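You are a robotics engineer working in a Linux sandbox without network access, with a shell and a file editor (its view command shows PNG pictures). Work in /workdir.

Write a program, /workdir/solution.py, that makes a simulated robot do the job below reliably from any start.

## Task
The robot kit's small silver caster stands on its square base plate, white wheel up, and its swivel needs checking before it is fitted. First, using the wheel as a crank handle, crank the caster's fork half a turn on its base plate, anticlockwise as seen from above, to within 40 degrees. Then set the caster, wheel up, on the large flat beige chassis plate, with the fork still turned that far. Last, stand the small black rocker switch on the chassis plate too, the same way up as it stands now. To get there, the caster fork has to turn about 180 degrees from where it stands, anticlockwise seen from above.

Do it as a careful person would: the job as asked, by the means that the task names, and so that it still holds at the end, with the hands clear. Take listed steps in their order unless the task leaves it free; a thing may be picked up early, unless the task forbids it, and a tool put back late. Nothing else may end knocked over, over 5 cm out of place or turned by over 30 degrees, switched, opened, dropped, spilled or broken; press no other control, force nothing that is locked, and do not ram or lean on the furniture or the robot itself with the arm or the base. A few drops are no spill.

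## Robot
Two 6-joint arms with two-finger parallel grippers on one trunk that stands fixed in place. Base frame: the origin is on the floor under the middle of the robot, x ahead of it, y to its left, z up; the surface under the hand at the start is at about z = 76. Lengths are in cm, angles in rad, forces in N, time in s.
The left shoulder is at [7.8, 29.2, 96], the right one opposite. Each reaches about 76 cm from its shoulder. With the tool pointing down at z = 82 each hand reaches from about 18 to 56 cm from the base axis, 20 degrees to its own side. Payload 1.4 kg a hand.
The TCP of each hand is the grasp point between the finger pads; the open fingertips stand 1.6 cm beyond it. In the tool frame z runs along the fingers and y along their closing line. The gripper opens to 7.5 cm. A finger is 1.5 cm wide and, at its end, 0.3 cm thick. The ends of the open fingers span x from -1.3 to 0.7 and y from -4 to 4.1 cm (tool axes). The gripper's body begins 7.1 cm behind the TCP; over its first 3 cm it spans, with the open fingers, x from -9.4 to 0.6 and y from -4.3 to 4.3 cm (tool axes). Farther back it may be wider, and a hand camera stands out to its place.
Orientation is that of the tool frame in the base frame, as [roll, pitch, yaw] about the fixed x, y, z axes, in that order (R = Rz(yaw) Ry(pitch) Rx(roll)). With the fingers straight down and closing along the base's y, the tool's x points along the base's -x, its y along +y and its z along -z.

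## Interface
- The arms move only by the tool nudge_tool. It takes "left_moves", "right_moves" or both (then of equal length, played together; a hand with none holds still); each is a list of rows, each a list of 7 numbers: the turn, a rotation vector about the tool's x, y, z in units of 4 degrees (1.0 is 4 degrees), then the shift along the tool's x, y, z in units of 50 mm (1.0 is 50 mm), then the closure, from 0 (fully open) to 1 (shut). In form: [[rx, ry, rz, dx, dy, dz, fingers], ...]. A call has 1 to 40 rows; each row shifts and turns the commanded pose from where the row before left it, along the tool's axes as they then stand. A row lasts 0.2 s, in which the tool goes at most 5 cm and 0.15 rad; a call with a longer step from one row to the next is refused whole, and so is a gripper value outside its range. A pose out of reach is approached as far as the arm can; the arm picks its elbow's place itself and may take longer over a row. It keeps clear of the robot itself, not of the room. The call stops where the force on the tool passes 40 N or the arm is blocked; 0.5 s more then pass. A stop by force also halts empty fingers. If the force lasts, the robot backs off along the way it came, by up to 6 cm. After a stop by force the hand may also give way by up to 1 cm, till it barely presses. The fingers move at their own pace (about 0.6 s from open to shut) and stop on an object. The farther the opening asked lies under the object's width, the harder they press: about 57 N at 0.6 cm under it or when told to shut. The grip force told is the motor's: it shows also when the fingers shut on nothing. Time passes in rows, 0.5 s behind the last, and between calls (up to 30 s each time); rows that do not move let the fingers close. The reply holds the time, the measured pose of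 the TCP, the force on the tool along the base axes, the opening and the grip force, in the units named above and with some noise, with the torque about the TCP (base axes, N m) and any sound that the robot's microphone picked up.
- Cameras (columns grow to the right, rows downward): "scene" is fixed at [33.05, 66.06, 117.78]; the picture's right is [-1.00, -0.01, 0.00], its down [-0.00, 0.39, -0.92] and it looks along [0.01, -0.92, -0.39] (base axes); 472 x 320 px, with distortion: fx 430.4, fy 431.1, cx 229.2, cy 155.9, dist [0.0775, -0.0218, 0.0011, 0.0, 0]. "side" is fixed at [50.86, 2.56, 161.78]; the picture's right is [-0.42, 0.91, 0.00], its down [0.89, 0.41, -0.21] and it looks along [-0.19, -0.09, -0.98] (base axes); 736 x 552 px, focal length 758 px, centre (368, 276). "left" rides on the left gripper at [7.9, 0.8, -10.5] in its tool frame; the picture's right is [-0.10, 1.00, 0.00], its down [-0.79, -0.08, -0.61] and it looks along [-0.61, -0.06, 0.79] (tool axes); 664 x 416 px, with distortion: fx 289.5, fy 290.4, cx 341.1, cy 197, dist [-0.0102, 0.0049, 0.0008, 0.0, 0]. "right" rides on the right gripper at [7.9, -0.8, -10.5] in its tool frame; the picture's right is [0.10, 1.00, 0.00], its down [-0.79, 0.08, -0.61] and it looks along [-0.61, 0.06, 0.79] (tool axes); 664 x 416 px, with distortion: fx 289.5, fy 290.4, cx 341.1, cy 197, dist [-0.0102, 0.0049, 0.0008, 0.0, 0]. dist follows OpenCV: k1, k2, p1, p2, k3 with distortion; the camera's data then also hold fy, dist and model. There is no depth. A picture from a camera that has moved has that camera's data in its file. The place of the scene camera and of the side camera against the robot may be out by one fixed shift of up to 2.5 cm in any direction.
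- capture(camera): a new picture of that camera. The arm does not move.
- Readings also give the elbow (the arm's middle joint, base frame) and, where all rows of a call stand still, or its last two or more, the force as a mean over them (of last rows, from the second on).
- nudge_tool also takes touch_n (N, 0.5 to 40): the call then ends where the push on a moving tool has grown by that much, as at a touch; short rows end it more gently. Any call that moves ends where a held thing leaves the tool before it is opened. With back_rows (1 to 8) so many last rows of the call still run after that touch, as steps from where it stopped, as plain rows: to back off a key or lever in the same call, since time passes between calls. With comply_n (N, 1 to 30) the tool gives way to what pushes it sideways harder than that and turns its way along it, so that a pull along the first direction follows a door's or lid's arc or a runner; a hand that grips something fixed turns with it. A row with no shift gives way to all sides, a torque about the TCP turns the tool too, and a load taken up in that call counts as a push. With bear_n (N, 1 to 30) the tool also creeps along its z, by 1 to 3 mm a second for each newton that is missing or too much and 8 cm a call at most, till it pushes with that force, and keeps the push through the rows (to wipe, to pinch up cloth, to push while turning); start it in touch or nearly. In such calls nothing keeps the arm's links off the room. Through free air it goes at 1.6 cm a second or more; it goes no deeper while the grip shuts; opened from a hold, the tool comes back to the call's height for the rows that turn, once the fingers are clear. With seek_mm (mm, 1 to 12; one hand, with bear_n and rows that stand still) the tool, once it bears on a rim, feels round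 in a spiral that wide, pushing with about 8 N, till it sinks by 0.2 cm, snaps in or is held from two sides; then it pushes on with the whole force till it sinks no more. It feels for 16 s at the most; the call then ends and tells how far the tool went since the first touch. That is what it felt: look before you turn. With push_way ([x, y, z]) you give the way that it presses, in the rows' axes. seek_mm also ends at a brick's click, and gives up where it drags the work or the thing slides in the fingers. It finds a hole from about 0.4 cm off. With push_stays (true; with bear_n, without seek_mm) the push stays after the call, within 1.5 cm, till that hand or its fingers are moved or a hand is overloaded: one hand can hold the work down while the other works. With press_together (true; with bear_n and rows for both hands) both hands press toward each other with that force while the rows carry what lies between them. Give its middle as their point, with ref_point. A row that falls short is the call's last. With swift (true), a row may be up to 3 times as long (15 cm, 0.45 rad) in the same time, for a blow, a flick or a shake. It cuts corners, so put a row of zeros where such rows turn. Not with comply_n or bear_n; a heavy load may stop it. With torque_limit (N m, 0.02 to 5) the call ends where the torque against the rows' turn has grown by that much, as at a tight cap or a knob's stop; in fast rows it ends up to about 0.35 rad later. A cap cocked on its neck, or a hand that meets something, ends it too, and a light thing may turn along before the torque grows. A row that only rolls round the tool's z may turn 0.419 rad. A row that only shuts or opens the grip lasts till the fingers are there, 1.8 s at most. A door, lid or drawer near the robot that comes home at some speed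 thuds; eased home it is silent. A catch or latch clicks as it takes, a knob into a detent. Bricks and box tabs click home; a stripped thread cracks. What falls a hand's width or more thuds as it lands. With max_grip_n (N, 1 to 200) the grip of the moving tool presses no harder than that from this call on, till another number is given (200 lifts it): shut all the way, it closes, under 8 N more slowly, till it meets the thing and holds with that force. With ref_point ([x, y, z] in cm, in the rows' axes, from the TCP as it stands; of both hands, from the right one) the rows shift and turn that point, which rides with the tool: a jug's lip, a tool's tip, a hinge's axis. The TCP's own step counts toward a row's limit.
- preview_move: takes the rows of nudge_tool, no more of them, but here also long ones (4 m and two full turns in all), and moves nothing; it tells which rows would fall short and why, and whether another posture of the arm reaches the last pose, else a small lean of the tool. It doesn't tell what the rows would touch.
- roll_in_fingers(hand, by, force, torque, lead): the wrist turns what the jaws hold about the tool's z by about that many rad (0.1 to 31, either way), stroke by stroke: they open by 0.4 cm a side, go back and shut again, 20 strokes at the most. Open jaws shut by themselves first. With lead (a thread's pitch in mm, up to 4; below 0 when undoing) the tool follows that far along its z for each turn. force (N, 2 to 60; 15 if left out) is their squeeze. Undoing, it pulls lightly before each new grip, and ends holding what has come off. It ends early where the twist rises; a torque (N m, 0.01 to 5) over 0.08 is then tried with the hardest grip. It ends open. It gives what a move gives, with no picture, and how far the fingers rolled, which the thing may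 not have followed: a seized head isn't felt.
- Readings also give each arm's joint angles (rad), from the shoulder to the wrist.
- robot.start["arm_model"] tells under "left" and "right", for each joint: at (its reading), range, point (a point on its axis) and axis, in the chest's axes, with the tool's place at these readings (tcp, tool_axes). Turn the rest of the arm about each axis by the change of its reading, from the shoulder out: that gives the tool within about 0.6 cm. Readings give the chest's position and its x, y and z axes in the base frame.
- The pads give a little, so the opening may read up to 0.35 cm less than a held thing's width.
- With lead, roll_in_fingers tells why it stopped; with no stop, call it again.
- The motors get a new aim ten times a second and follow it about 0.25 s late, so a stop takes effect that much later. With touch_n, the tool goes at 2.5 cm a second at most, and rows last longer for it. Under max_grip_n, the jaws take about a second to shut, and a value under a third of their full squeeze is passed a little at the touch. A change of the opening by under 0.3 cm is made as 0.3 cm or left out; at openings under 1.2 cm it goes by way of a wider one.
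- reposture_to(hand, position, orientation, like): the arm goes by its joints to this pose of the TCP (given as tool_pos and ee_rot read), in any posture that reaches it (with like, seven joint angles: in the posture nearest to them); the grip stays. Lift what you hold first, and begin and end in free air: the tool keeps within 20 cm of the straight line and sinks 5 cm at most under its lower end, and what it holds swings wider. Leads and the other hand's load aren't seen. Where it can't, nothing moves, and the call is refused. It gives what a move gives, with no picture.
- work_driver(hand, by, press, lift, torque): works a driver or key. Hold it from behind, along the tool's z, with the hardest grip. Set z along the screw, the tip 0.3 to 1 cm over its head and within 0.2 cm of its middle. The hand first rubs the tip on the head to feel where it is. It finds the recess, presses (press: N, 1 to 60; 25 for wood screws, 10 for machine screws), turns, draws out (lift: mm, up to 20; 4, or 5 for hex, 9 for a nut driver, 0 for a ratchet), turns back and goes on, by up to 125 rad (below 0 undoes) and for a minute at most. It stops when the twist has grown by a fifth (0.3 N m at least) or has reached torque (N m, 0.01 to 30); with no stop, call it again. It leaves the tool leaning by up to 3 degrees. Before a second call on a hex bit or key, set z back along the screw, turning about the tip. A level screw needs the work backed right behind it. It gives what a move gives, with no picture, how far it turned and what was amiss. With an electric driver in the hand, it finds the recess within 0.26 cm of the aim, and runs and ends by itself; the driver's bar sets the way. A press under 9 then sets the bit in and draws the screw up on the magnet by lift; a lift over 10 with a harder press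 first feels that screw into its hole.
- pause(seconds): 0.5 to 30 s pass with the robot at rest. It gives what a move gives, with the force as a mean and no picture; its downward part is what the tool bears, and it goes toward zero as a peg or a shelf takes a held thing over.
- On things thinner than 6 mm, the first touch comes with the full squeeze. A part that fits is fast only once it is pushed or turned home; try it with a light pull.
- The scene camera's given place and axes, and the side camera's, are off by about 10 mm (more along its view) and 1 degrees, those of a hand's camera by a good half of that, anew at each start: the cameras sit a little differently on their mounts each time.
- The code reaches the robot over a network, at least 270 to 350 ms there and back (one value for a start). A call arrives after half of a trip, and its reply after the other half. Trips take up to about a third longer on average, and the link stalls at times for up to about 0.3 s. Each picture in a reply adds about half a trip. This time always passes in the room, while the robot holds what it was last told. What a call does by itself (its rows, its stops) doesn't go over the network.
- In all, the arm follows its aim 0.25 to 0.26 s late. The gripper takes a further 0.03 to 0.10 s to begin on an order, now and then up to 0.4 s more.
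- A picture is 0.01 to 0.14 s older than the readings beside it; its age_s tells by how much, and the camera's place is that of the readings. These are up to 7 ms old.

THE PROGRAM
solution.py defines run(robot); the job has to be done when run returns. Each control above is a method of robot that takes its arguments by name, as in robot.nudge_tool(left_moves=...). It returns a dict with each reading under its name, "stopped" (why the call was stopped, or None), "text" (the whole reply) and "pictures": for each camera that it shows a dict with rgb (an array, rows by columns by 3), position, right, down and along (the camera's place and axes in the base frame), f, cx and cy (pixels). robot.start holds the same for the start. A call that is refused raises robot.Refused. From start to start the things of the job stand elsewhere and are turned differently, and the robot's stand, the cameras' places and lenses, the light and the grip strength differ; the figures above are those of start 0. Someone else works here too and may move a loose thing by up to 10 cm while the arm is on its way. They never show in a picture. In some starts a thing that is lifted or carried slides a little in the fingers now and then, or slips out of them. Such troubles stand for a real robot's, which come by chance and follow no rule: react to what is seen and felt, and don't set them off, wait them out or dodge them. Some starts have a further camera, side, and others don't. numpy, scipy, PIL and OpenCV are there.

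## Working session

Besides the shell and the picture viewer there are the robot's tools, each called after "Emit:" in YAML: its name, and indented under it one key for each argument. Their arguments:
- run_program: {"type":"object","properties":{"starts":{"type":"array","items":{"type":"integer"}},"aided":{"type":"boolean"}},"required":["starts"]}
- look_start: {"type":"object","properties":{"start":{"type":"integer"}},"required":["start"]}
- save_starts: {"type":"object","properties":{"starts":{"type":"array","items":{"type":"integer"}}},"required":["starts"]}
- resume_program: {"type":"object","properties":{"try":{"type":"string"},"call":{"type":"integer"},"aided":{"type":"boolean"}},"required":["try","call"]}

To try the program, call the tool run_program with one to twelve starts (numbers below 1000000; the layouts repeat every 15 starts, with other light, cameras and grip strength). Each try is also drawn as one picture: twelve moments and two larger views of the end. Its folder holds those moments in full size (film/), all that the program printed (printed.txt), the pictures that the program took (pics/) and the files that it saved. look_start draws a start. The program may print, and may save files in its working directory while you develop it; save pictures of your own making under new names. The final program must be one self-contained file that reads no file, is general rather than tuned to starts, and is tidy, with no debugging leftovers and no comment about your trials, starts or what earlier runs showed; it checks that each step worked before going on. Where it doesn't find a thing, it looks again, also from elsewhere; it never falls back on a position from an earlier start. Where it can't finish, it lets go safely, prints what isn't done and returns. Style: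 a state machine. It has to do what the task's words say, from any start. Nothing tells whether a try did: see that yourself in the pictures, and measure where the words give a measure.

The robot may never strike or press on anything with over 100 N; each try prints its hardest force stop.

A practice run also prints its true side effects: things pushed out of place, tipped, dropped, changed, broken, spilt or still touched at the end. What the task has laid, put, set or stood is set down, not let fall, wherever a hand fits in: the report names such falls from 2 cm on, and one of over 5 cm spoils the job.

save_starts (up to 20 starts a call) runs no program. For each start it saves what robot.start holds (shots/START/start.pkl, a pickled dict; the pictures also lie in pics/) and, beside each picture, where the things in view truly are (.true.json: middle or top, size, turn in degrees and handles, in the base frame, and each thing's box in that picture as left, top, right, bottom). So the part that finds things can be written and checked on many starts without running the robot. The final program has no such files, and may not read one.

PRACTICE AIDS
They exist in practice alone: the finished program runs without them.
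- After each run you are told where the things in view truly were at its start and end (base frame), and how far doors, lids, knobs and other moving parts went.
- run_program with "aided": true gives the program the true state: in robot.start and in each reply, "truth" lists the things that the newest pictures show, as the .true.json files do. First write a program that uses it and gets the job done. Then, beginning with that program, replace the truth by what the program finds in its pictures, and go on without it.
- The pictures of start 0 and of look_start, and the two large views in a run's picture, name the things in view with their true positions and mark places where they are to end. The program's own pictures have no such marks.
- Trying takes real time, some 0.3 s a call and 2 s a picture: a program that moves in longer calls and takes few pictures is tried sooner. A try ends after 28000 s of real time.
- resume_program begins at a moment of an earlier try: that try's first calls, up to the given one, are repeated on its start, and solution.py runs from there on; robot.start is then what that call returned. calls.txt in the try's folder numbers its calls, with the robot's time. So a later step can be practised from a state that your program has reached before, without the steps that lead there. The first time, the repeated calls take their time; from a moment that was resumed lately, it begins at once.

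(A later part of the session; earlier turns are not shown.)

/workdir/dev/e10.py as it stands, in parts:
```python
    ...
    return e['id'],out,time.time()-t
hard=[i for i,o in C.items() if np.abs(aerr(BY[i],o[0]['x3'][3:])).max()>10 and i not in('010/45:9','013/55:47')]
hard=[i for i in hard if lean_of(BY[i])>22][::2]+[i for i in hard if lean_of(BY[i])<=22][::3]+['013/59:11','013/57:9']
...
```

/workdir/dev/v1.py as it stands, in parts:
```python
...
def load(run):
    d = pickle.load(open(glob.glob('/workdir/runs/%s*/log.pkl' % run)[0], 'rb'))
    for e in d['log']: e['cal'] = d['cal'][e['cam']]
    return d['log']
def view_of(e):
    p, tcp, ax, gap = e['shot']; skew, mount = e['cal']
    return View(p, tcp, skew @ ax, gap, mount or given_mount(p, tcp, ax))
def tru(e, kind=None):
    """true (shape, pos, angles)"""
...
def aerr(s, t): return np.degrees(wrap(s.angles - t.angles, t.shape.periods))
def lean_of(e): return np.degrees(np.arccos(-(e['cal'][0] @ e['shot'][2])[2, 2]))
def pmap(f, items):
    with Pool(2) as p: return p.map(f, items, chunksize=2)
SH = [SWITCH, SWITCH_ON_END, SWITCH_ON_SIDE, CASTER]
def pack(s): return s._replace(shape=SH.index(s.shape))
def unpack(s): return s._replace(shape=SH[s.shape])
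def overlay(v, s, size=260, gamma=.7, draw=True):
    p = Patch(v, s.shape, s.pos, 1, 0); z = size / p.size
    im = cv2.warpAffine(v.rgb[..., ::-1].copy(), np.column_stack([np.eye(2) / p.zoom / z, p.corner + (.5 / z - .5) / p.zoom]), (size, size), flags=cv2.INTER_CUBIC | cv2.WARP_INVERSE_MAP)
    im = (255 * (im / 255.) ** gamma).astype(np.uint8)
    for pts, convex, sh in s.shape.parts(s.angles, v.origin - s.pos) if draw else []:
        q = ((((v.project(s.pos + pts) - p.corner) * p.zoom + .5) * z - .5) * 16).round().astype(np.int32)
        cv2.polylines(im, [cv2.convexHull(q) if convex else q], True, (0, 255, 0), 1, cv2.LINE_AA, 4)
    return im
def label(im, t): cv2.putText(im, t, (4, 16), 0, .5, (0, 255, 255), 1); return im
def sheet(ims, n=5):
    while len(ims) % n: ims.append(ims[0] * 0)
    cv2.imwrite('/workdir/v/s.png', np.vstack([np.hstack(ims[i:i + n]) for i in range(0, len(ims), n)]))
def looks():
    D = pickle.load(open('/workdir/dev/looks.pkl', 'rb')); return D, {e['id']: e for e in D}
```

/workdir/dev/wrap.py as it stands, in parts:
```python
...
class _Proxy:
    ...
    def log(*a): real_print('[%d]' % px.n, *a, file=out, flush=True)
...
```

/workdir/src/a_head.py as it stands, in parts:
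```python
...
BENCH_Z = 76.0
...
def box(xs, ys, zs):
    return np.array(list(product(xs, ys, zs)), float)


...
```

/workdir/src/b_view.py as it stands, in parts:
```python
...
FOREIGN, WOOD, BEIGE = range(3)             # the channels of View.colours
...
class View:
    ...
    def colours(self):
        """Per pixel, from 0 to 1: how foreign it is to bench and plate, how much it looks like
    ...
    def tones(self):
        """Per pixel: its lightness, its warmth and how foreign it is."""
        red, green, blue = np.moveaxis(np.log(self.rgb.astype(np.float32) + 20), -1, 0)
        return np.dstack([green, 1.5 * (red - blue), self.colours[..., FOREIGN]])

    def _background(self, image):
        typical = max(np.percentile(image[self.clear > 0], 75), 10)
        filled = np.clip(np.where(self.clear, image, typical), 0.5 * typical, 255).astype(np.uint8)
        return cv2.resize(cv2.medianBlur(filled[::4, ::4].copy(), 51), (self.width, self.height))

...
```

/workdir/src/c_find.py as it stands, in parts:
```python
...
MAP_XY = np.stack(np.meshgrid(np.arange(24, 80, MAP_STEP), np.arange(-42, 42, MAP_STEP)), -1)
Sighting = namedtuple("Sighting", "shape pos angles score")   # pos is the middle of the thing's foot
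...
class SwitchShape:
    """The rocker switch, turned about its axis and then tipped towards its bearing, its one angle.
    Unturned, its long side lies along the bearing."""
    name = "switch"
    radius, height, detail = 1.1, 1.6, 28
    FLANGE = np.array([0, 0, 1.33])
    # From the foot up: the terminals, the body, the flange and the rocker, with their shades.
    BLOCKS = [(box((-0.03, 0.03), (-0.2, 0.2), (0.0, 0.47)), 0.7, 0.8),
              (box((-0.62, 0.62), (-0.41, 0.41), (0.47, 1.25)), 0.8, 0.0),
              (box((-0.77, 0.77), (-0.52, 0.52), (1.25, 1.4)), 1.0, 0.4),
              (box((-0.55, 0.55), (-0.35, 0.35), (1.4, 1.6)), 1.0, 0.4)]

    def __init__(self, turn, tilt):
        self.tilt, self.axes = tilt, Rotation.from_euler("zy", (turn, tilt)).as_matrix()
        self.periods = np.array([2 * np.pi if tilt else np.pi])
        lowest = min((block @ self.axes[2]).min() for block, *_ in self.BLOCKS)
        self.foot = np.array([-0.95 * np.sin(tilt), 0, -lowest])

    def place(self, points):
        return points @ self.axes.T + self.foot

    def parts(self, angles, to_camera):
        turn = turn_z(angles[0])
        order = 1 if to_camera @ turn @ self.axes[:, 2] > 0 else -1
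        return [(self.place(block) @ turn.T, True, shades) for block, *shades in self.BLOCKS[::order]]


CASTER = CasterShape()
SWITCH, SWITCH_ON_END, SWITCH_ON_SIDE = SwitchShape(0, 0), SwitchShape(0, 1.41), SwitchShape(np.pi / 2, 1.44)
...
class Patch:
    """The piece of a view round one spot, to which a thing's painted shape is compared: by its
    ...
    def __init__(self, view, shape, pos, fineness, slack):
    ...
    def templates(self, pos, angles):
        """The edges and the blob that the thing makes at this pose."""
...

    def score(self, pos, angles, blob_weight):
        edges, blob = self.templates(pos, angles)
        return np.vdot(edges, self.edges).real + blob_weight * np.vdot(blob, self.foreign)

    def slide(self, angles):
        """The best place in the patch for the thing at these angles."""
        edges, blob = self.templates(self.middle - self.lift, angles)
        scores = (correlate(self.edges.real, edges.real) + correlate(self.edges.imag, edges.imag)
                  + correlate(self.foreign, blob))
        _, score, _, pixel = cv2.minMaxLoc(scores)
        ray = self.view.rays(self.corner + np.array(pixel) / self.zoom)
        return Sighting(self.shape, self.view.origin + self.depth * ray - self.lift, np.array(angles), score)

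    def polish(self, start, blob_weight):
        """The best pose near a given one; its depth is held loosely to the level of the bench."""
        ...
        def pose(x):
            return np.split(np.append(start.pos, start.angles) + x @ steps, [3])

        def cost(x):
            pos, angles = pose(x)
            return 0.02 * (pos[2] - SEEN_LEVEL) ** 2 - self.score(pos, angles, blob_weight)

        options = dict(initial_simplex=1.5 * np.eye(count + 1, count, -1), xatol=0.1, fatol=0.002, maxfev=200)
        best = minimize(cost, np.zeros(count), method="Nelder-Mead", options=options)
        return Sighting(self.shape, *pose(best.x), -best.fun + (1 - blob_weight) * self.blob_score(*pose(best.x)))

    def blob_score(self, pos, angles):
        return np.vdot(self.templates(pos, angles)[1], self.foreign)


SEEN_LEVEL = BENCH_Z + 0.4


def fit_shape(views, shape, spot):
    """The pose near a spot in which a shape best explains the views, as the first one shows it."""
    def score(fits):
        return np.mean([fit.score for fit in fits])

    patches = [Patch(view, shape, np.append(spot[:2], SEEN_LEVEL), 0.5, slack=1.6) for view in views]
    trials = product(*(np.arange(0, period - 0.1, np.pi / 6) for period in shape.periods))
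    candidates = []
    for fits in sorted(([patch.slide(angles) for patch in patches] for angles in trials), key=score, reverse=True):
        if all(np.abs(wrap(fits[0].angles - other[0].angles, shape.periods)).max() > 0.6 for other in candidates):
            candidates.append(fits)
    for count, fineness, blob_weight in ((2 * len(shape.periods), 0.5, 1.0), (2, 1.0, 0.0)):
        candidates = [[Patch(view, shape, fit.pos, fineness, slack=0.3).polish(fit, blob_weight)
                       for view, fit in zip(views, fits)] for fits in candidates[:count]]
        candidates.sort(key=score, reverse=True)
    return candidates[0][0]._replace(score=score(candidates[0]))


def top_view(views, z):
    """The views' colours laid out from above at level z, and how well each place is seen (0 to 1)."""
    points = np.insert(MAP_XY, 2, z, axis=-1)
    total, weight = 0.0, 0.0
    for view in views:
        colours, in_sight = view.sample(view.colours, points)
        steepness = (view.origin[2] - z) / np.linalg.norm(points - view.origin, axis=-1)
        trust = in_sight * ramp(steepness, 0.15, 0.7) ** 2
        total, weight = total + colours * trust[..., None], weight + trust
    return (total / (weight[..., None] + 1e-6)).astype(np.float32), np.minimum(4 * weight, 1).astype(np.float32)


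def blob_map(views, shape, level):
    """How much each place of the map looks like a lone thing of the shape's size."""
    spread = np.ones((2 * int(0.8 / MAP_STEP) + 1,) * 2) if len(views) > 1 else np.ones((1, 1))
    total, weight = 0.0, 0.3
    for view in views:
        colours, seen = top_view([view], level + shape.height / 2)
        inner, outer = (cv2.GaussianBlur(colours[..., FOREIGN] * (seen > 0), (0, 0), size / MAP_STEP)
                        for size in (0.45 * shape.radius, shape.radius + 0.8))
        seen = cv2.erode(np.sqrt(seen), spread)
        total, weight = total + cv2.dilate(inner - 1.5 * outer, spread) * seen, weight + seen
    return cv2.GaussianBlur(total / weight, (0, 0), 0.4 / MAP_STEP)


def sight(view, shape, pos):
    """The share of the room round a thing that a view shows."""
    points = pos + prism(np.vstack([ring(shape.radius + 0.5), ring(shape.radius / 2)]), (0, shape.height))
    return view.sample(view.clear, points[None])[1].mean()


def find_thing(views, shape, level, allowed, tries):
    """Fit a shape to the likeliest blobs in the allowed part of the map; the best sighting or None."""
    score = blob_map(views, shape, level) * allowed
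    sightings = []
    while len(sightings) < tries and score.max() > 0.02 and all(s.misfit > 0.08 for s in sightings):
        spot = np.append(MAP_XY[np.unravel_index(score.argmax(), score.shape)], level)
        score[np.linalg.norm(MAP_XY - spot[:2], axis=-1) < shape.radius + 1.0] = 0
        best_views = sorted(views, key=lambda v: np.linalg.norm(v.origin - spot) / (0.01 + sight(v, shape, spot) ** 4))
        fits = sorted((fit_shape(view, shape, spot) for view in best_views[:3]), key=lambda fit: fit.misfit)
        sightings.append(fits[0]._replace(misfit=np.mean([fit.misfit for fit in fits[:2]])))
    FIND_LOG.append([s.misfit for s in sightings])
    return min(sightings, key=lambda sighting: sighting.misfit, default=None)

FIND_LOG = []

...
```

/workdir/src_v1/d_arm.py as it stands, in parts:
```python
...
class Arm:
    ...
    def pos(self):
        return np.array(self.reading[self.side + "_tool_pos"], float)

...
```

```bash
cd /workdir; python3 - <<'EOF'
s=open('src/b_view.py').read()
old=s[s.index('        """Per pixel: its lightness'):s.index("    def _background")]
new='''        """Per pixel: its lightness and its warmth against the light round it, and how foreign it is."""
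        red, green, blue = np.moveaxis(self.rgb.astype(np.float32), -1, 0)
        light = cv2.blur(green, (41, 41)) + 20
        return np.dstack([green / light, (red - blue) / light, self.colours[..., FOREIGN]])

'''
open('src/b_view.py','w').write(s.replace(old,new))
EOF
cat > dev/v4.py <<'EOF'
exec(open('/workdir/dev/v1.py').read())
D,BY=looks(); S=[e for e in D if e['kind']=='switch' and e['shot'][1][2]<84]
S=[e for e in S if tru(e).shape is not SWITCH]+[e for e in S if tru(e).shape is SWITCH][::3]
V=[view_of(e) for e in S]; F=[fit_shape([v],tru(e).shape,tru(e).pos) for v,e in zip(V,S)]
names='bx by bz0 fz0 fx rx ry rz ty tx'.split(); p0=np.array([.62,.41,.47,1.25,.77,.55,.35,1.6,.2,.03])
def setp(p):
    bx,by,bz0,fz0,fx,rx,ry,rz,ty,tx=p
    SwitchShape.BLOCKS=[(box((-tx,tx),(-ty,ty),(0,bz0)),.7,.8),(box((-bx,bx),(-by,by),(bz0,fz0)),.8,0),(box((-fx,fx),(-.52,.52),(fz0,1.4)),1,.4),(box((-rx,rx),(-ry,ry),(1.4,rz)),1,.4)]
for it in range(4):
    P=[Patch(v,f.shape,f.pos,1,.3) for v,f in zip(V,F)]
    def c(p): setp(p); return -np.mean([q.score(f.pos,f.angles,0) for q,f in zip(P,F)])+.3*np.sum((p-p0)**2)
    p=p0 if it==0 else p
    r=minimize(c,p,method='Nelder-Mead',options=dict(initial_simplex=p+.04*np.eye(11,10,-1),maxfev=300)); p=r.x; setp(p)
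    F=[q.polish(f,0) for q,f in zip(P,F)]
    print(dict(zip(names,p.round(2).tolist())),'%.3f'%r.fun,'dz %.2f'%np.mean([(f.pos-tru(e).pos)[2] for f,e in zip(F,S)]))
sheet([label(overlay(v,f),e['id']) for v,f,e in zip(V,F,S)][:15])
EOF
python3 dev/v4.py
```

```text
{'bx': 0.65, 'by': 0.41, 'bz0': 0.46, 'fz0': 1.27, 'fx': 0.76, 'rx': 0.57, 'ry': 0.33, 'rz': 1.61, 'ty': 0.23, 'tx': 0.0} -1.622 dz -0.25
{'bx': 0.65, 'by': 0.42, 'bz0': 0.47, 'fz0': 1.28, 'fx': 0.76, 'rx': 0.58, 'ry': 0.33, 'rz': 1.62, 'ty': 0.23, 'tx': -0.0} -1.636 dz -0.27
{'bx': 0.65, 'by': 0.41, 'bz0': 0.47, 'fz0': 1.28, 'fx': 0.76, 'rx': 0.59, 'ry': 0.33, 'rz': 1.62, 'ty': 0.23, 'tx': 0.0} -1.637 dz -0.29
{'bx': 0.66, 'by': 0.42, 'bz0': 0.47, 'fz0': 1.28, 'fx': 0.76, 'rx': 0.59, 'ry': 0.33, 'rz': 1.62, 'ty': 0.23, 'tx': 0.0} -1.640 dz -0.31
```

View /workdir/v/s.png

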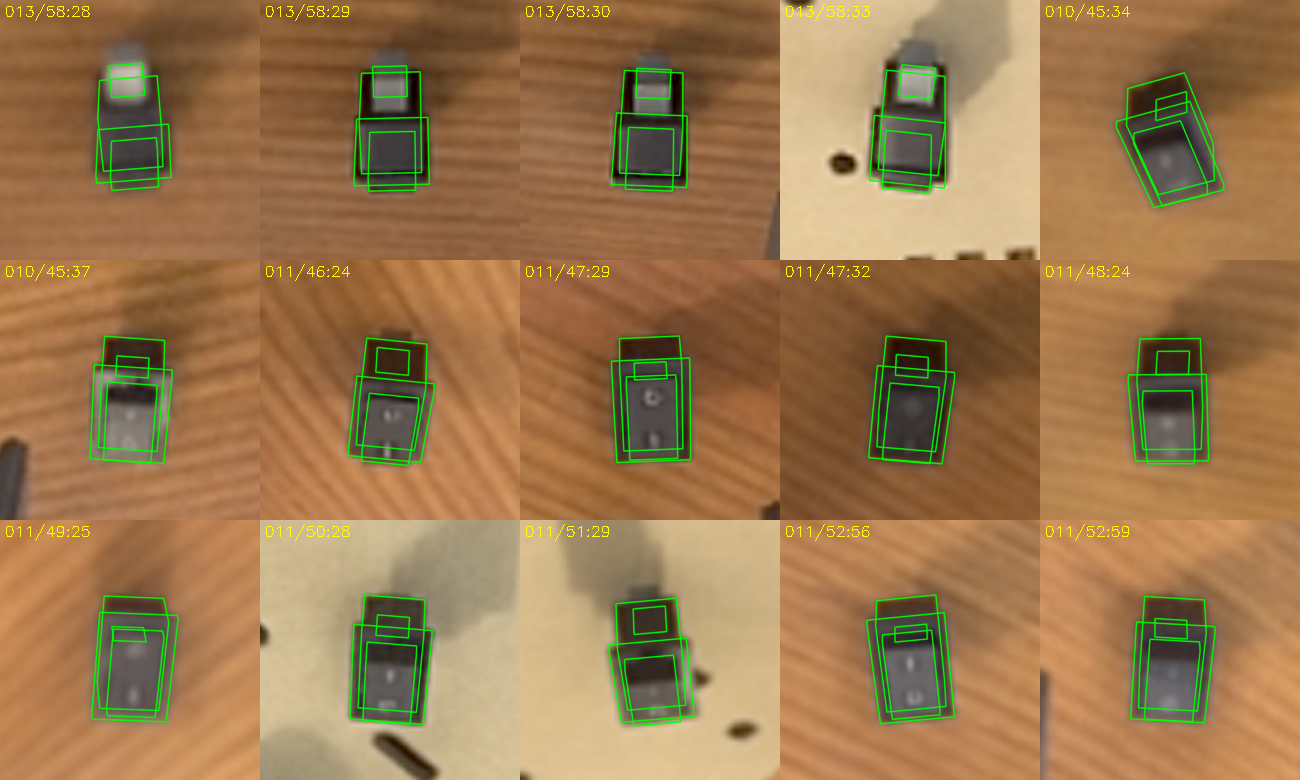

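```bash
cd /workdir; python3 - <<'EOF'
s=open('src/c_find.py').read()
old=s[s.index("    BLOCKS = [(box"):s.index("    def __init__(self, turn, tilt)")]
new='''    BLOCKS = [(box((-0.33, -0.3), (-0.22, 0.22), (0.0, 0.47)), 0.7, 0.7),
              (box((0.3, 0.33), (-0.22, 0.22), (0.0, 0.47)), 0.7, 0.7),
              (box((-0.64, 0.64), (-0.405, 0.405), (0.47, 1.27)), 0.8, 0.0),
              (box((-0.745, 0.745), (-0.51, 0.51), (1.27, 1.39)), 1.0, 0.4),
              (box((-0.57, 0.57), (-0.33, 0.33), (1.39, 1.6)), 1.0, 0.4)]

'''
s=s.replace(old,new)
old=s[s.index("def find_thing"):s.index("FIND_LOG = []")]
new='''def find_thing(views, shapes, allowed, tries):
    """Fit a thing's shapes to the likeliest blobs in the allowed part of the map; the best sighting or None."""
    size = shapes[0]
    blobs = blob_map(views, size) * allowed
    sightings = []
    while len(sightings) < tries and blobs.max() > 0.02 and all(s.score < PLAIN for s in sightings):
        spot = np.append(MAP_XY[np.unravel_index(blobs.argmax(), blobs.shape)], BENCH_Z)
        blobs[np.linalg.norm(MAP_XY - spot[:2], axis=-1) < size.radius + 1.0] = 0
        best_views = sorted(views, key=lambda v: np.linalg.norm(v.origin - spot) / (0.01 + sight(v, size, spot) ** 4))
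        sightings.append(max((fit_shape(best_views[:2], shape, spot) for shape in shapes), key=lambda s: s.score))
    FIND_LOG.append(sightings)
    return max(sightings, key=lambda sighting: sighting.score, default=None)

PLAIN = 9
'''
s=s.replace(old,new).replace("def blob_map(views, shape, level):","def blob_map(views, shape):").replace("top_view([view], level + shape.height / 2)","top_view([view], SEEN_LEVEL + shape.height / 2 - 0.3)")
open('src/c_find.py','w').write(s)
EOF
cat dev/ds.py | head -30; cat > dev/v5.py <<'EOF'
exec(open('/workdir/dev/v1.py').read())
runs=[r.split('/')[-2] for a in sys.argv[1:] for r in sorted(glob.glob('/workdir/runs/%s*/log.pkl'%a))]
def one(run):
    L=load(run)[:8]; V=[view_of(e) for e in L]; out=run
    reach=np.min([np.linalg.norm(MAP_XY-(6,y),axis=-1) for y in(-30,30)],axis=0)<69
    for kind,shapes in(('caster',[CASTER]),('switch',[SWITCH]),('switch',SH[:3])):
        t=tru(L[-1],kind); t0=time.time(); find_thing(V,shapes,reach,8); F=FIND_LOG[-1]
        good=[(k,s) for k,s in enumerate(F) if np.linalg.norm((s.pos-t.pos)[:2])<3]; bad=[s for s in F if np.linalg.norm((s.pos-t.pos)[:2])>=3]
        b=max(bad,key=lambda s:s.score,default=None)
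        if good: k,g=max(good,key=lambda g:g[1].score); out+=' | #%d %.2f'%(k,g.score)+(' %s %s'%((g.pos-t.pos).round(1),aerr(g,t).round(0)) if len(shapes)==1 else ' sh%d'%SH.index(g.shape))
        else: out+=' | MISSED'
        if b: out+=' junk %.2f %s'%(b.score,b.pos[:2].round(0))
    return out
with Pool(2) as p:
    for o in p.imap(one,runs): print(o,flush=True)
EOF
time python3 dev/v5.py 010 011 013
```

```text
# dataset helper: calibrated views from a log
import pickle,sys,glob
exec(''.join(open(f).read() for f in sorted(glob.glob('/workdir/src/[a-c]_*.py'))))
np.set_printoptions(precision=2,suppress=True,linewidth=200)
def rd(l):
    c=l['cam']; r=l['read']; return np.array(r[c+'_tool_pos']),Rotation.from_euler('xyz',r[c+'_ee_rot']).as_matrix(),r[c+'_finger_gap']
def load(run,verbose=False):
    L=pickle.load(open(run+'/log.pkl','rb'))
    for cam in('left','right'):
        ls=[l for l in L if l['cam']==cam]; 
        if not ls: continue
        m=given_mount(ls[0]['pic'],*rd(ls[0])[:2])
        hv=[View(l['pic'],*rd(l),m) for l in ls if 4<rd(l)[2]<5]
        sh=mount_shift(hv); m=(m[0]+(sh if sh is not None else 0),m[1])
        sk=hand_skew([View(l['pic'],*rd(l),m) for l in ls if l['tag'].startswith('survey')])
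        if verbose: print(run[-2:],cam,sh,None if sk is None else np.degrees(Rotation.from_matrix(sk).as_rotvec()))
        if sk is None: sk=np.eye(3)
        for l in ls:
            t,R,g=rd(l); l['view']=View(l['pic'],t,sk@R,g,m)
    return L
if __name__=='__main__':
    for r in sys.argv[1:]: load(r,True)
010_start45 | #0 2.26 [-0.6  0.3  0.5] [2. 1.] junk 1.54 [64. 16.] | #0 2.42 [-0.1 -0.  -0.8] [0.] junk 1.82 [69. 16.] | #0 2.42 sh0 junk 1.84 [69. 16.]
011_start46 | #3 2.20 [-1.1 -0.2 -0.1] [ 4. -0.] junk 1.80 [72. 16.] | #0 2.59 [-0.3  0.1  0.3] [0.] junk 1.81 [76. 16.] | #0 2.59 sh0 junk 1.82 [77. 16.]
011_start47 | #4 2.17 [ 0.  -1.5 -0.2] [-10.  -2.] junk 1.59 [72.  3.] | #0 2.66 [-0.1 -0.9  0. ] [-3.] junk 1.66 [74. 15.] | #0 2.66 sh0 junk 1.75 [75. 15.]
011_start48 | #3 2.29 [-0.3  0.1  0.5] [ 0. -1.] junk 1.36 [ 71. -12.] | #1 2.46 [ 0.6  0.  -0.3] [-4.] junk 1.62 [69. 27.] | #1 2.46 sh0 junk 1.66 [68. 12.]
011_start49 | #0 2.22 [-0.3 -0.1  0.2] [ 1. -2.] junk 1.76 [67. -1.] | #0 2.56 [-0.4 -0.6  0. ] [-1.] junk 1.51 [63. 25.] | #0 2.56 sh0 junk 1.64 [63. 12.]
011_start50 | #0 2.31 [0.  0.9 0.6] [ 2. -0.] junk 1.40 [74.  2.] | #0 2.69 [0.1 1.  0.3] [3.] junk 2.09 [57.  0.] | #0 2.69 sh0 junk 2.09 [57.  0.]
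011_start51 | #6 2.20 [-0.5  0.8  0.1] [ 1. -1.] junk 1.63 [64. 17.] | #0 2.16 [-0.5  0.9  0.1] [1.] junk 1.95 [68. 17.] | #0 2.16 sh0 junk 2.01 [68. 17.]
011_start52 | #0 2.41 [ 0.1 -2.2  1. ] [-6. -0.] junk 1.76 [71. 15.] | #0 2.59 [ 0.3 -0.2  0.2] [-3.] junk 1.52 [68.  8.] | #0 2.59 sh0 junk 1.65 [70.  8.]
013_start49 | #0 2.20 [-0.3  1.4  0.2] [4. 1.] junk 1.75 [67. -0.] | #0 2.58 [-0.4 -0.5  0.2] [0.] junk 1.53 [63. 25.] | #0 2.58 sh0 junk 1.64 [63. 12.]
013_start53 | #0 2.18 [-0.4 -0.6  0.8] [ 1. -1.] junk 1.59 [65. 16.] | #0 2.36 [ 0.3  0.5 -0.3] [2.] junk 1.44 [63. 31.] | #0 2.36 sh0 junk 1.61 [70. 13.]
013_start54 | #4 2.37 [-0.6  0.4 -0.1] [3. 0.] junk 1.75 [68. 17.] | #0 2.49 [-0.2  0.4 -0.2] [2.] junk 1.93 [71. 17.] | #0 2.49 sh0 junk 2.01 [73. 17.]
013_start55 | #0 2.22 [ 0.  -0.1  0.3] [-0. -0.] junk 1.61 [69. 16.] | #0 2.60 [-0.4  0.6  0.1] [0.] junk 1.50 [71. 13.] | #0 2.60 sh0 junk 1.61 [72. 13.]
013_start56 | #0 2.06 [-0.8  0.3  0.5] [4. 1.] junk 1.70 [66.  1.] | #0 2.47 [-0.2  0.3 -0.3] [3.] junk 1.47 [71. 13.] | #0 2.47 sh0 junk 1.57 [72. 13.]
013_start57 | #1 1.98 [-2.4 -0.1  0.7] [2. 4.] junk 1.86 [71. 17.] | #0 2.41 [-0.2  0.6 -0. ] [2.] junk 1.57 [71. 10.] | #0 2.41 sh0 junk 1.73 [72. 10.]
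013_start58 | #1 2.17 [-0.1 -0.1  0.5] [ 0. -2.] junk 1.22 [71. 12.] | #0 2.49 [0.  0.1 0.1] [-1.] junk 1.46 [69. 26.] | #0 2.49 sh0 junk 1.63 [70. 26.]
013_start59 | #0 2.41 [ 0.1 -0.2  0.6] [-1. -1.] junk 1.96 [77. 21.] | #0 2.59 [ 0.2 -0.6  0.1] [-2.] junk 1.68 [74. 21.] | #0 2.59 sh0 junk 1.88 [75. 22.]
real	2m29.440s
user	4m54.555s
sys	0m0.680s
```

```bash
cd /workdir; cat > dev/v6.py <<'EOF'
exec(open('/workdir/dev/v1.py').read())
src=open('/workdir/src/c_find.py').read(); src=src[src.index('def fit_shape'):src.index('def top_view')].replace("    return candidates[0][0]._replace","    ALL.append(list(zip(views,candidates[0])))\n    return candidates[0][0]._replace"); exec(src); ALL=[]
runs=[r.split('/')[-2] for a in sys.argv[1:] for r in sorted(glob.glob('/workdir/runs/%s*/log.pkl'%a))]
def one(run):
    L=load(run)[:8]; V=[view_of(e) for e in L]; out=[]
    reach=np.min([np.linalg.norm(MAP_XY-(6,y),axis=-1) for y in(-30,30)],axis=0)<69
    for kind,shapes in(('caster',[CASTER]),('switch',SH[:3])):
        t=tru(L[-1],kind); ALL.clear(); find_thing(V,shapes,reach,12)
        for c in ALL:
            good=np.linalg.norm((c[0][1].pos-t.pos)[:2])<3
            if good and c[0][1].shape is not t.shape: continue
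            out.append((run,kind,good,[(V.index(v),pack(f)) for v,f in c]))
    return out
with Pool(2) as p: R=sum(p.map(one,runs,1),[])
pickle.dump(R,open('/workdir/dev/surv.pkl','wb'))
EOF
time python3 dev/v6.py 010 011 013
cat > dev/v7.py <<'EOF'
exec(open('/workdir/dev/v1.py').read())
R=pickle.load(open('/workdir/dev/surv.pkl','rb')); VV={}
def feats(v,f):
    p=Patch(v,f.shape,f.pos,1,.3); e,b=p.templates(f.pos,f.angles); m=np.abs(e)
    agree=(np.conj(e)/(m+1e-12)*p.edges).real
    inside=np.maximum(b,0); outside=np.maximum(-b,0)
    return [np.vdot(e,p.edges).real,np.vdot(b,p.foreign),(m*np.tanh(1.5*agree)).sum(),(m*np.clip(agree,-1,.7)).sum(),np.vdot(inside,p.foreign)/inside.sum(),np.vdot(outside,p.foreign)/outside.sum(),p.per_cm/p.zoom]
X=[];ims={'caster':[],'switch':[]}
for run,kind,good,c in R:
    if run not in VV: VV={run:[view_of(e) for e in load(run)[:8]]}
    V=VV[run]; F=[unpack(f) for _,f in c]; x=np.mean([feats(V[i],f) for (i,_),f in zip(c,F)],0)
    X.append((run,kind,good,np.r_[x,np.linalg.norm(F[0].pos-F[1].pos),abs(F[0].pos[2]-76.3)]))
    ims[kind].append((x[0]+x[1]-9*good,label(overlay(V[c[0][0]],F[0],200),'%s %.2f'%(run[-2:],x[0]+x[1]))))
pickle.dump(X,open('/workdir/dev/sf.pkl','wb'))
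sheet([i for k in ims for _,i in sorted(ims[k],key=lambda t:-t[0])[:12]],6)
for kind in ims:
    g=np.array([x[3] for x in X if x[1]==kind and x[2]]); b=np.array([x[3] for x in X if x[1]==kind and not x[2]])
    print(kind,'edge blob tanh clip in out res dis dz\n',np.percentile(g,[0,10,50,100],axis=0),'\n',np.percentile(b,[0,50,95,100],axis=0))
    for n,w in dict(a=[1,1,0,0,0,0,0,0,0],b=[0,1,2,0,0,0,0,0,0],c=[0,1,3,0,0,-1,0,0,0],d=[1,1,0,0,0,-1,0,0,0],e=[0,1,0,3,0,0,0,0,0],f=[1,1,0,0,0,0,0,-.1,0],g=[0,0,2,0,1,-2,0,0,0],h=[0,1,2,0,0,0,0,-.1,0]).items():
        print(n,np.sort(g@w)[:3],np.sort(b@w)[-3:],'sep %.2f'%(((g@w).min()-(b@w).max())/(np.median(g@w)-np.median(b@w))))
EOF
python3 dev/v7.py
```

```text
caster edge blob tanh clip in out res dis dz
 [[ 1.03  0.62  0.57  0.4   0.77  0.04  6.63  0.12  0.01]
 [ 1.16  0.83  0.71  0.52  0.81  0.05  7.41  0.25  0.1 ]
 [ 1.3   0.93  0.78  0.57  0.89  0.08  9.95  0.69  0.34]
 [ 1.45  1.    0.81  0.59  0.95  0.27 12.39  2.6   0.87]] 
 [[ 0.12  0.09  0.06  0.04  0.15  0.    5.03  0.31  0.  ]
 [ 0.58  0.49  0.4   0.29  0.66  0.21  6.56  2.76  0.4 ]
 [ 0.95  0.76  0.57  0.42  0.89  0.52 11.6  10.7   1.36]
 [ 1.18  0.82  0.63  0.44  0.94  0.67 18.75 16.61  2.33]]
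a [1.65 1.96 1.97] [1.85 1.86 1.95] sep -0.26
b [1.76 2.22 2.24] [2.   2.02 2.02] sep -0.21
c [2.06 2.81 2.85] [2.45 2.46 2.47] sep -0.24
d [1.39 1.86 1.88] [1.68 1.68 1.78] sep -0.31
e [1.83 2.32 2.35] [2.09 2.1  2.1 ] sep -0.20
f [1.55 1.84 1.85] [1.65 1.67 1.75] sep -0.15
g [1.41 2.   2.02] [1.7  1.71 1.72] sep -0.24
h [1.65 2.11 2.11] [1.8  1.81 1.83] sep -0.12
switch edge blob tanh clip in out res dis dz
 [[ 1.33  0.84  0.82  0.6   0.74  0.03  8.95  0.5   0.03]
 [ 1.53  0.84  0.93  0.67  0.77  0.05  9.19  0.55  0.07]
 [ 1.64  0.89  0.95  0.68  0.82  0.06 10.45  0.71  0.22]
 [ 1.75  0.96  0.96  0.69  0.91  0.12 12.04  2.24  1.09]] 
 [[ 0.2   0.14  0.08  0.06  0.26  0.09  5.49  0.08  0.  ]
 [ 0.78  0.57  0.48  0.34  0.84  0.36  6.67  2.04  0.5 ]
 [ 1.08  0.77  0.66  0.49  0.95  0.58 12.18  6.44  1.55]
 [ 1.45  0.91  0.75  0.55  0.97  0.74 17.66 12.87  2.4 ]]
a [2.16 2.37 2.41] [2.03 2.07 2.08] sep 0.07
b [2.48 2.7  2.71] [2.21 2.21 2.23] sep 0.20
c [3.26 3.57 3.59] [2.67 2.68 2.69] sep 0.27
d [2.11 2.32 2.36] [1.77 1.78 1.79] sep 0.22
e [2.65 2.86 2.86] [2.34 2.34 2.35] sep 0.22
f [2.09 2.27 2.33] [1.91 1.92 1.95] sep 0.11
g [2.31 2.5  2.51] [1.77 1.78 1.79] sep 0.33
h [2.41 2.56 2.56] [2.1  2.1  2.12] sep 0.20
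real	3m15.939s
user	6m27.359s
sys	0m0.476s
```

View /workdir/v/s.png

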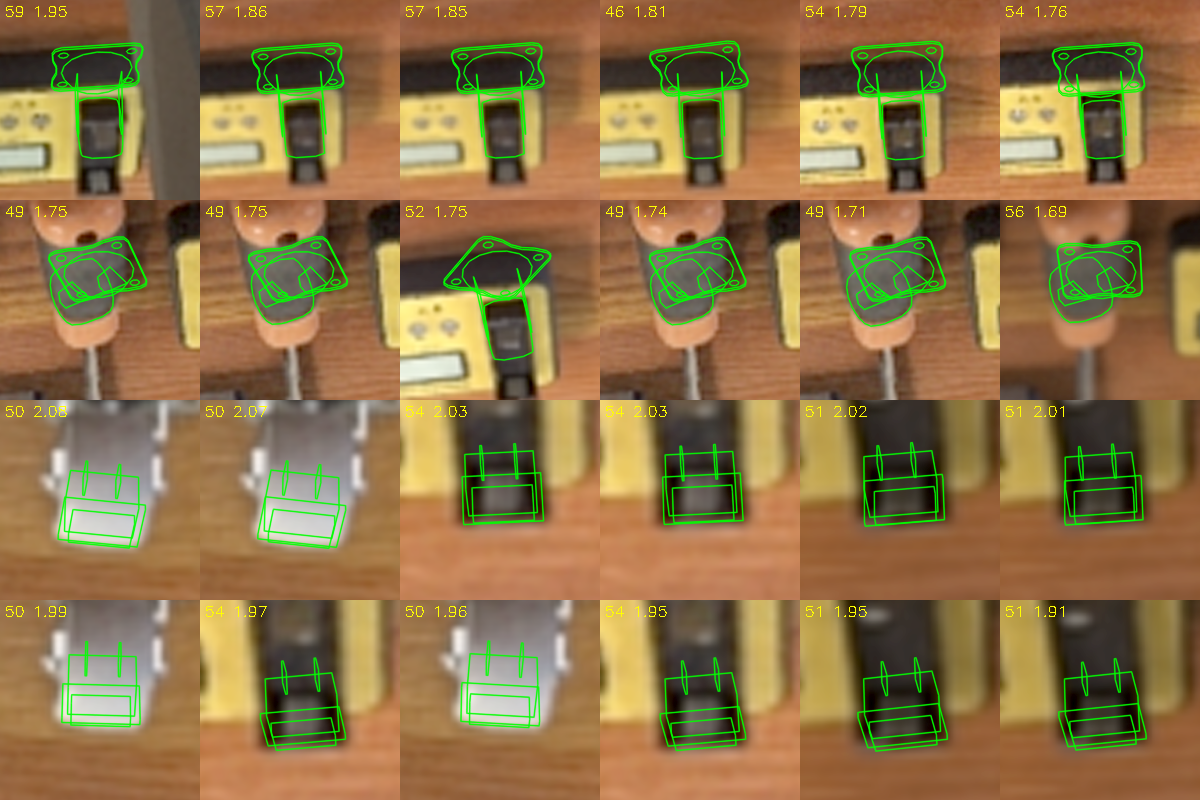

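```bash
cd /workdir; python3 - <<'EOF'
s=open('src/c_find.py').read()
old=s[s.index("    def score(self, pos, angles, blob_weight)"):s.index("    def slide(self")]
new='''    def score(self, pos, angles):
        """How sure it is that the thing is there: about 1.2 if so, and under 0.9 for other things."""
        edges, blob = self.templates(pos, angles)
        agreement = np.tanh(1.5 * (np.exp(-1j * np.angle(edges)) * self.edges).real)
        inside, outside = (np.average(self.foreign, weights=np.maximum(side * blob, 1e-9)) for side in (1, -1))
        return np.vdot(np.abs(edges), agreement) + 0.5 * inside - outside

'''
s=s.replace(old,new)
old=s[s.index("        def cost(x):"):s.index("SEEN_LEVEL = BENCH_Z")]
new='''        def cost(x):
            pos, angles = pose(x)
            edges, blob = self.templates(pos, angles)
            match = np.vdot(edges, self.edges).real + blob_weight * np.vdot(blob, self.foreign)
            return 0.02 * (pos[2] - SEEN_LEVEL) ** 2 - match

        x = np.zeros(count)
        for _ in range(2):
            options = dict(initial_simplex=x + 1.5 * np.eye(count + 1, count, -1), xatol=0.15, fatol=0.003, maxfev=120)
            x = minimize(cost, x, method="Nelder-Mead", options=options).x
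        return Sighting(self.shape, *pose(x), self.score(*pose(x)))


'''
s=s.replace(old,new).replace("PLAIN = 9","PLAIN = 1.05")
open('src/c_find.py','w').write(s)
EOF
cat > dev/v3.py <<'EOF'
exec(open('/workdir/dev/v1.py').read())
D,BY=looks()
S=[e for e in D if e['kind']=='switch']; C=[e for e in D if e['kind']=='caster' and e['id'] not in('010/45:9','013/55:47')][::int(sys.argv[1])]
def one(e):
    v=view_of(e); t=tru(e); rng=np.random.default_rng(int(e['id'].split(':')[1])); return [pack(fit_shape([v],sh,t.pos+rng.normal(size=3)*.3)) for sh in (SH[:3] if e['kind']=='switch' else SH[3:])]
R=pmap(one,S); o=[]
for e,r in zip(S,R):
    t=tru(e); k=SH.index(t.shape); s=unpack(r[k]); sc=np.array([x.score for x in r]); o.append([sc[k],sc[k]-np.delete(sc,k).max(),(s.pos-t.pos)[2],abs(aerr(s,t)[0]),t.pos[2]>76.15])
o=np.array(o); print('switch score,margin,dz,da\n',np.percentile(o[:,:4],[0,5,50,95,100],axis=0),'dz bench %.2f plate %.2f'%(o[o[:,4]==0,2].mean(),o[o[:,4]==1,2].mean()))
t0=time.time(); R=pmap(one,C); o=np.array([[r[0].score,(r[0].pos-tru(e).pos)[2],*np.abs(aerr(r[0],tru(e)))] for e,r in zip(C,R)]); print('caster %.2fs\n'%((time.time()-t0)*2/len(C)),np.percentile(o,[0,5,50,95,100],axis=0))
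ims=[]
for e,r,x in zip(C,R,o):
    if x[2:].max()>11 or x[0]<.85: v=view_of(e); d=v.origin-r[0].pos; print(e['id'],round(lean_of(e)),'ray %.0f'%np.degrees(np.arccos(d[2]/np.linalg.norm(d))),x); ims.append(label(overlay(v,unpack(r[0])),e['id']))
sheet(ims[:20])
EOF
time python3 dev/v3.py 1
```

```text
switch score,margin,dz,da
 [[ 0.96  0.08 -0.97  0.03]
 [ 1.13  0.15 -0.8   0.1 ]
 [ 1.29  0.25  0.01  1.01]
 [ 1.35  0.39  0.4   3.09]
 [ 1.38  0.51  0.54  3.56]] dz bench 0.07 plate -0.18
caster 0.89s
 [[ 0.66 -0.57  0.02  0.  ]
 [ 0.86 -0.28  0.18  0.06]
 [ 1.16  0.19  1.58  0.86]
 [ 1.25  0.94  5.43  3.38]
 [ 1.27  1.35 14.75 89.61]]
013/57:9 40 ray 65 [ 0.81 -0.52  5.66 87.26]
013/57:20 40 ray 43 [ 0.78 -0.46  6.65  0.76]
013/57:31 46 ray 68 [ 0.73  0.43  5.87 89.61]
013/57:41 44 ray 65 [0.85 0.46 5.97 0.55]
013/57:50 45 ray 65 [0.81 0.37 4.25 0.3 ]
013/57:61 45 ray 68 [0.69 0.41 5.43 0.4 ]
013/57:70 45 ray 65 [ 0.86  0.44  6.89 88.48]
013/57:89 50 ray 70 [ 0.71  0.39  7.9  88.67]
013/57:119 44 ray 66 [0.74 0.56 5.12 1.73]
013/57:128 45 ray 63 [ 1.05  0.38  4.57 87.79]
013/57:129 45 ray 64 [0.84 0.3  5.28 0.06]
013/57:138 45 ray 65 [ 0.66  0.34 14.75 71.72]
013/57:139 44 ray 65 [0.79 0.5  5.48 1.04]
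013/57:148 45 ray 65 [ 0.89  0.41  6.78 88.57]
013/59:93 34 ray 57 [0.82 0.25 1.38 1.13]
real	3m6.503s
user	6m5.288s
sys	0m3.252s
```

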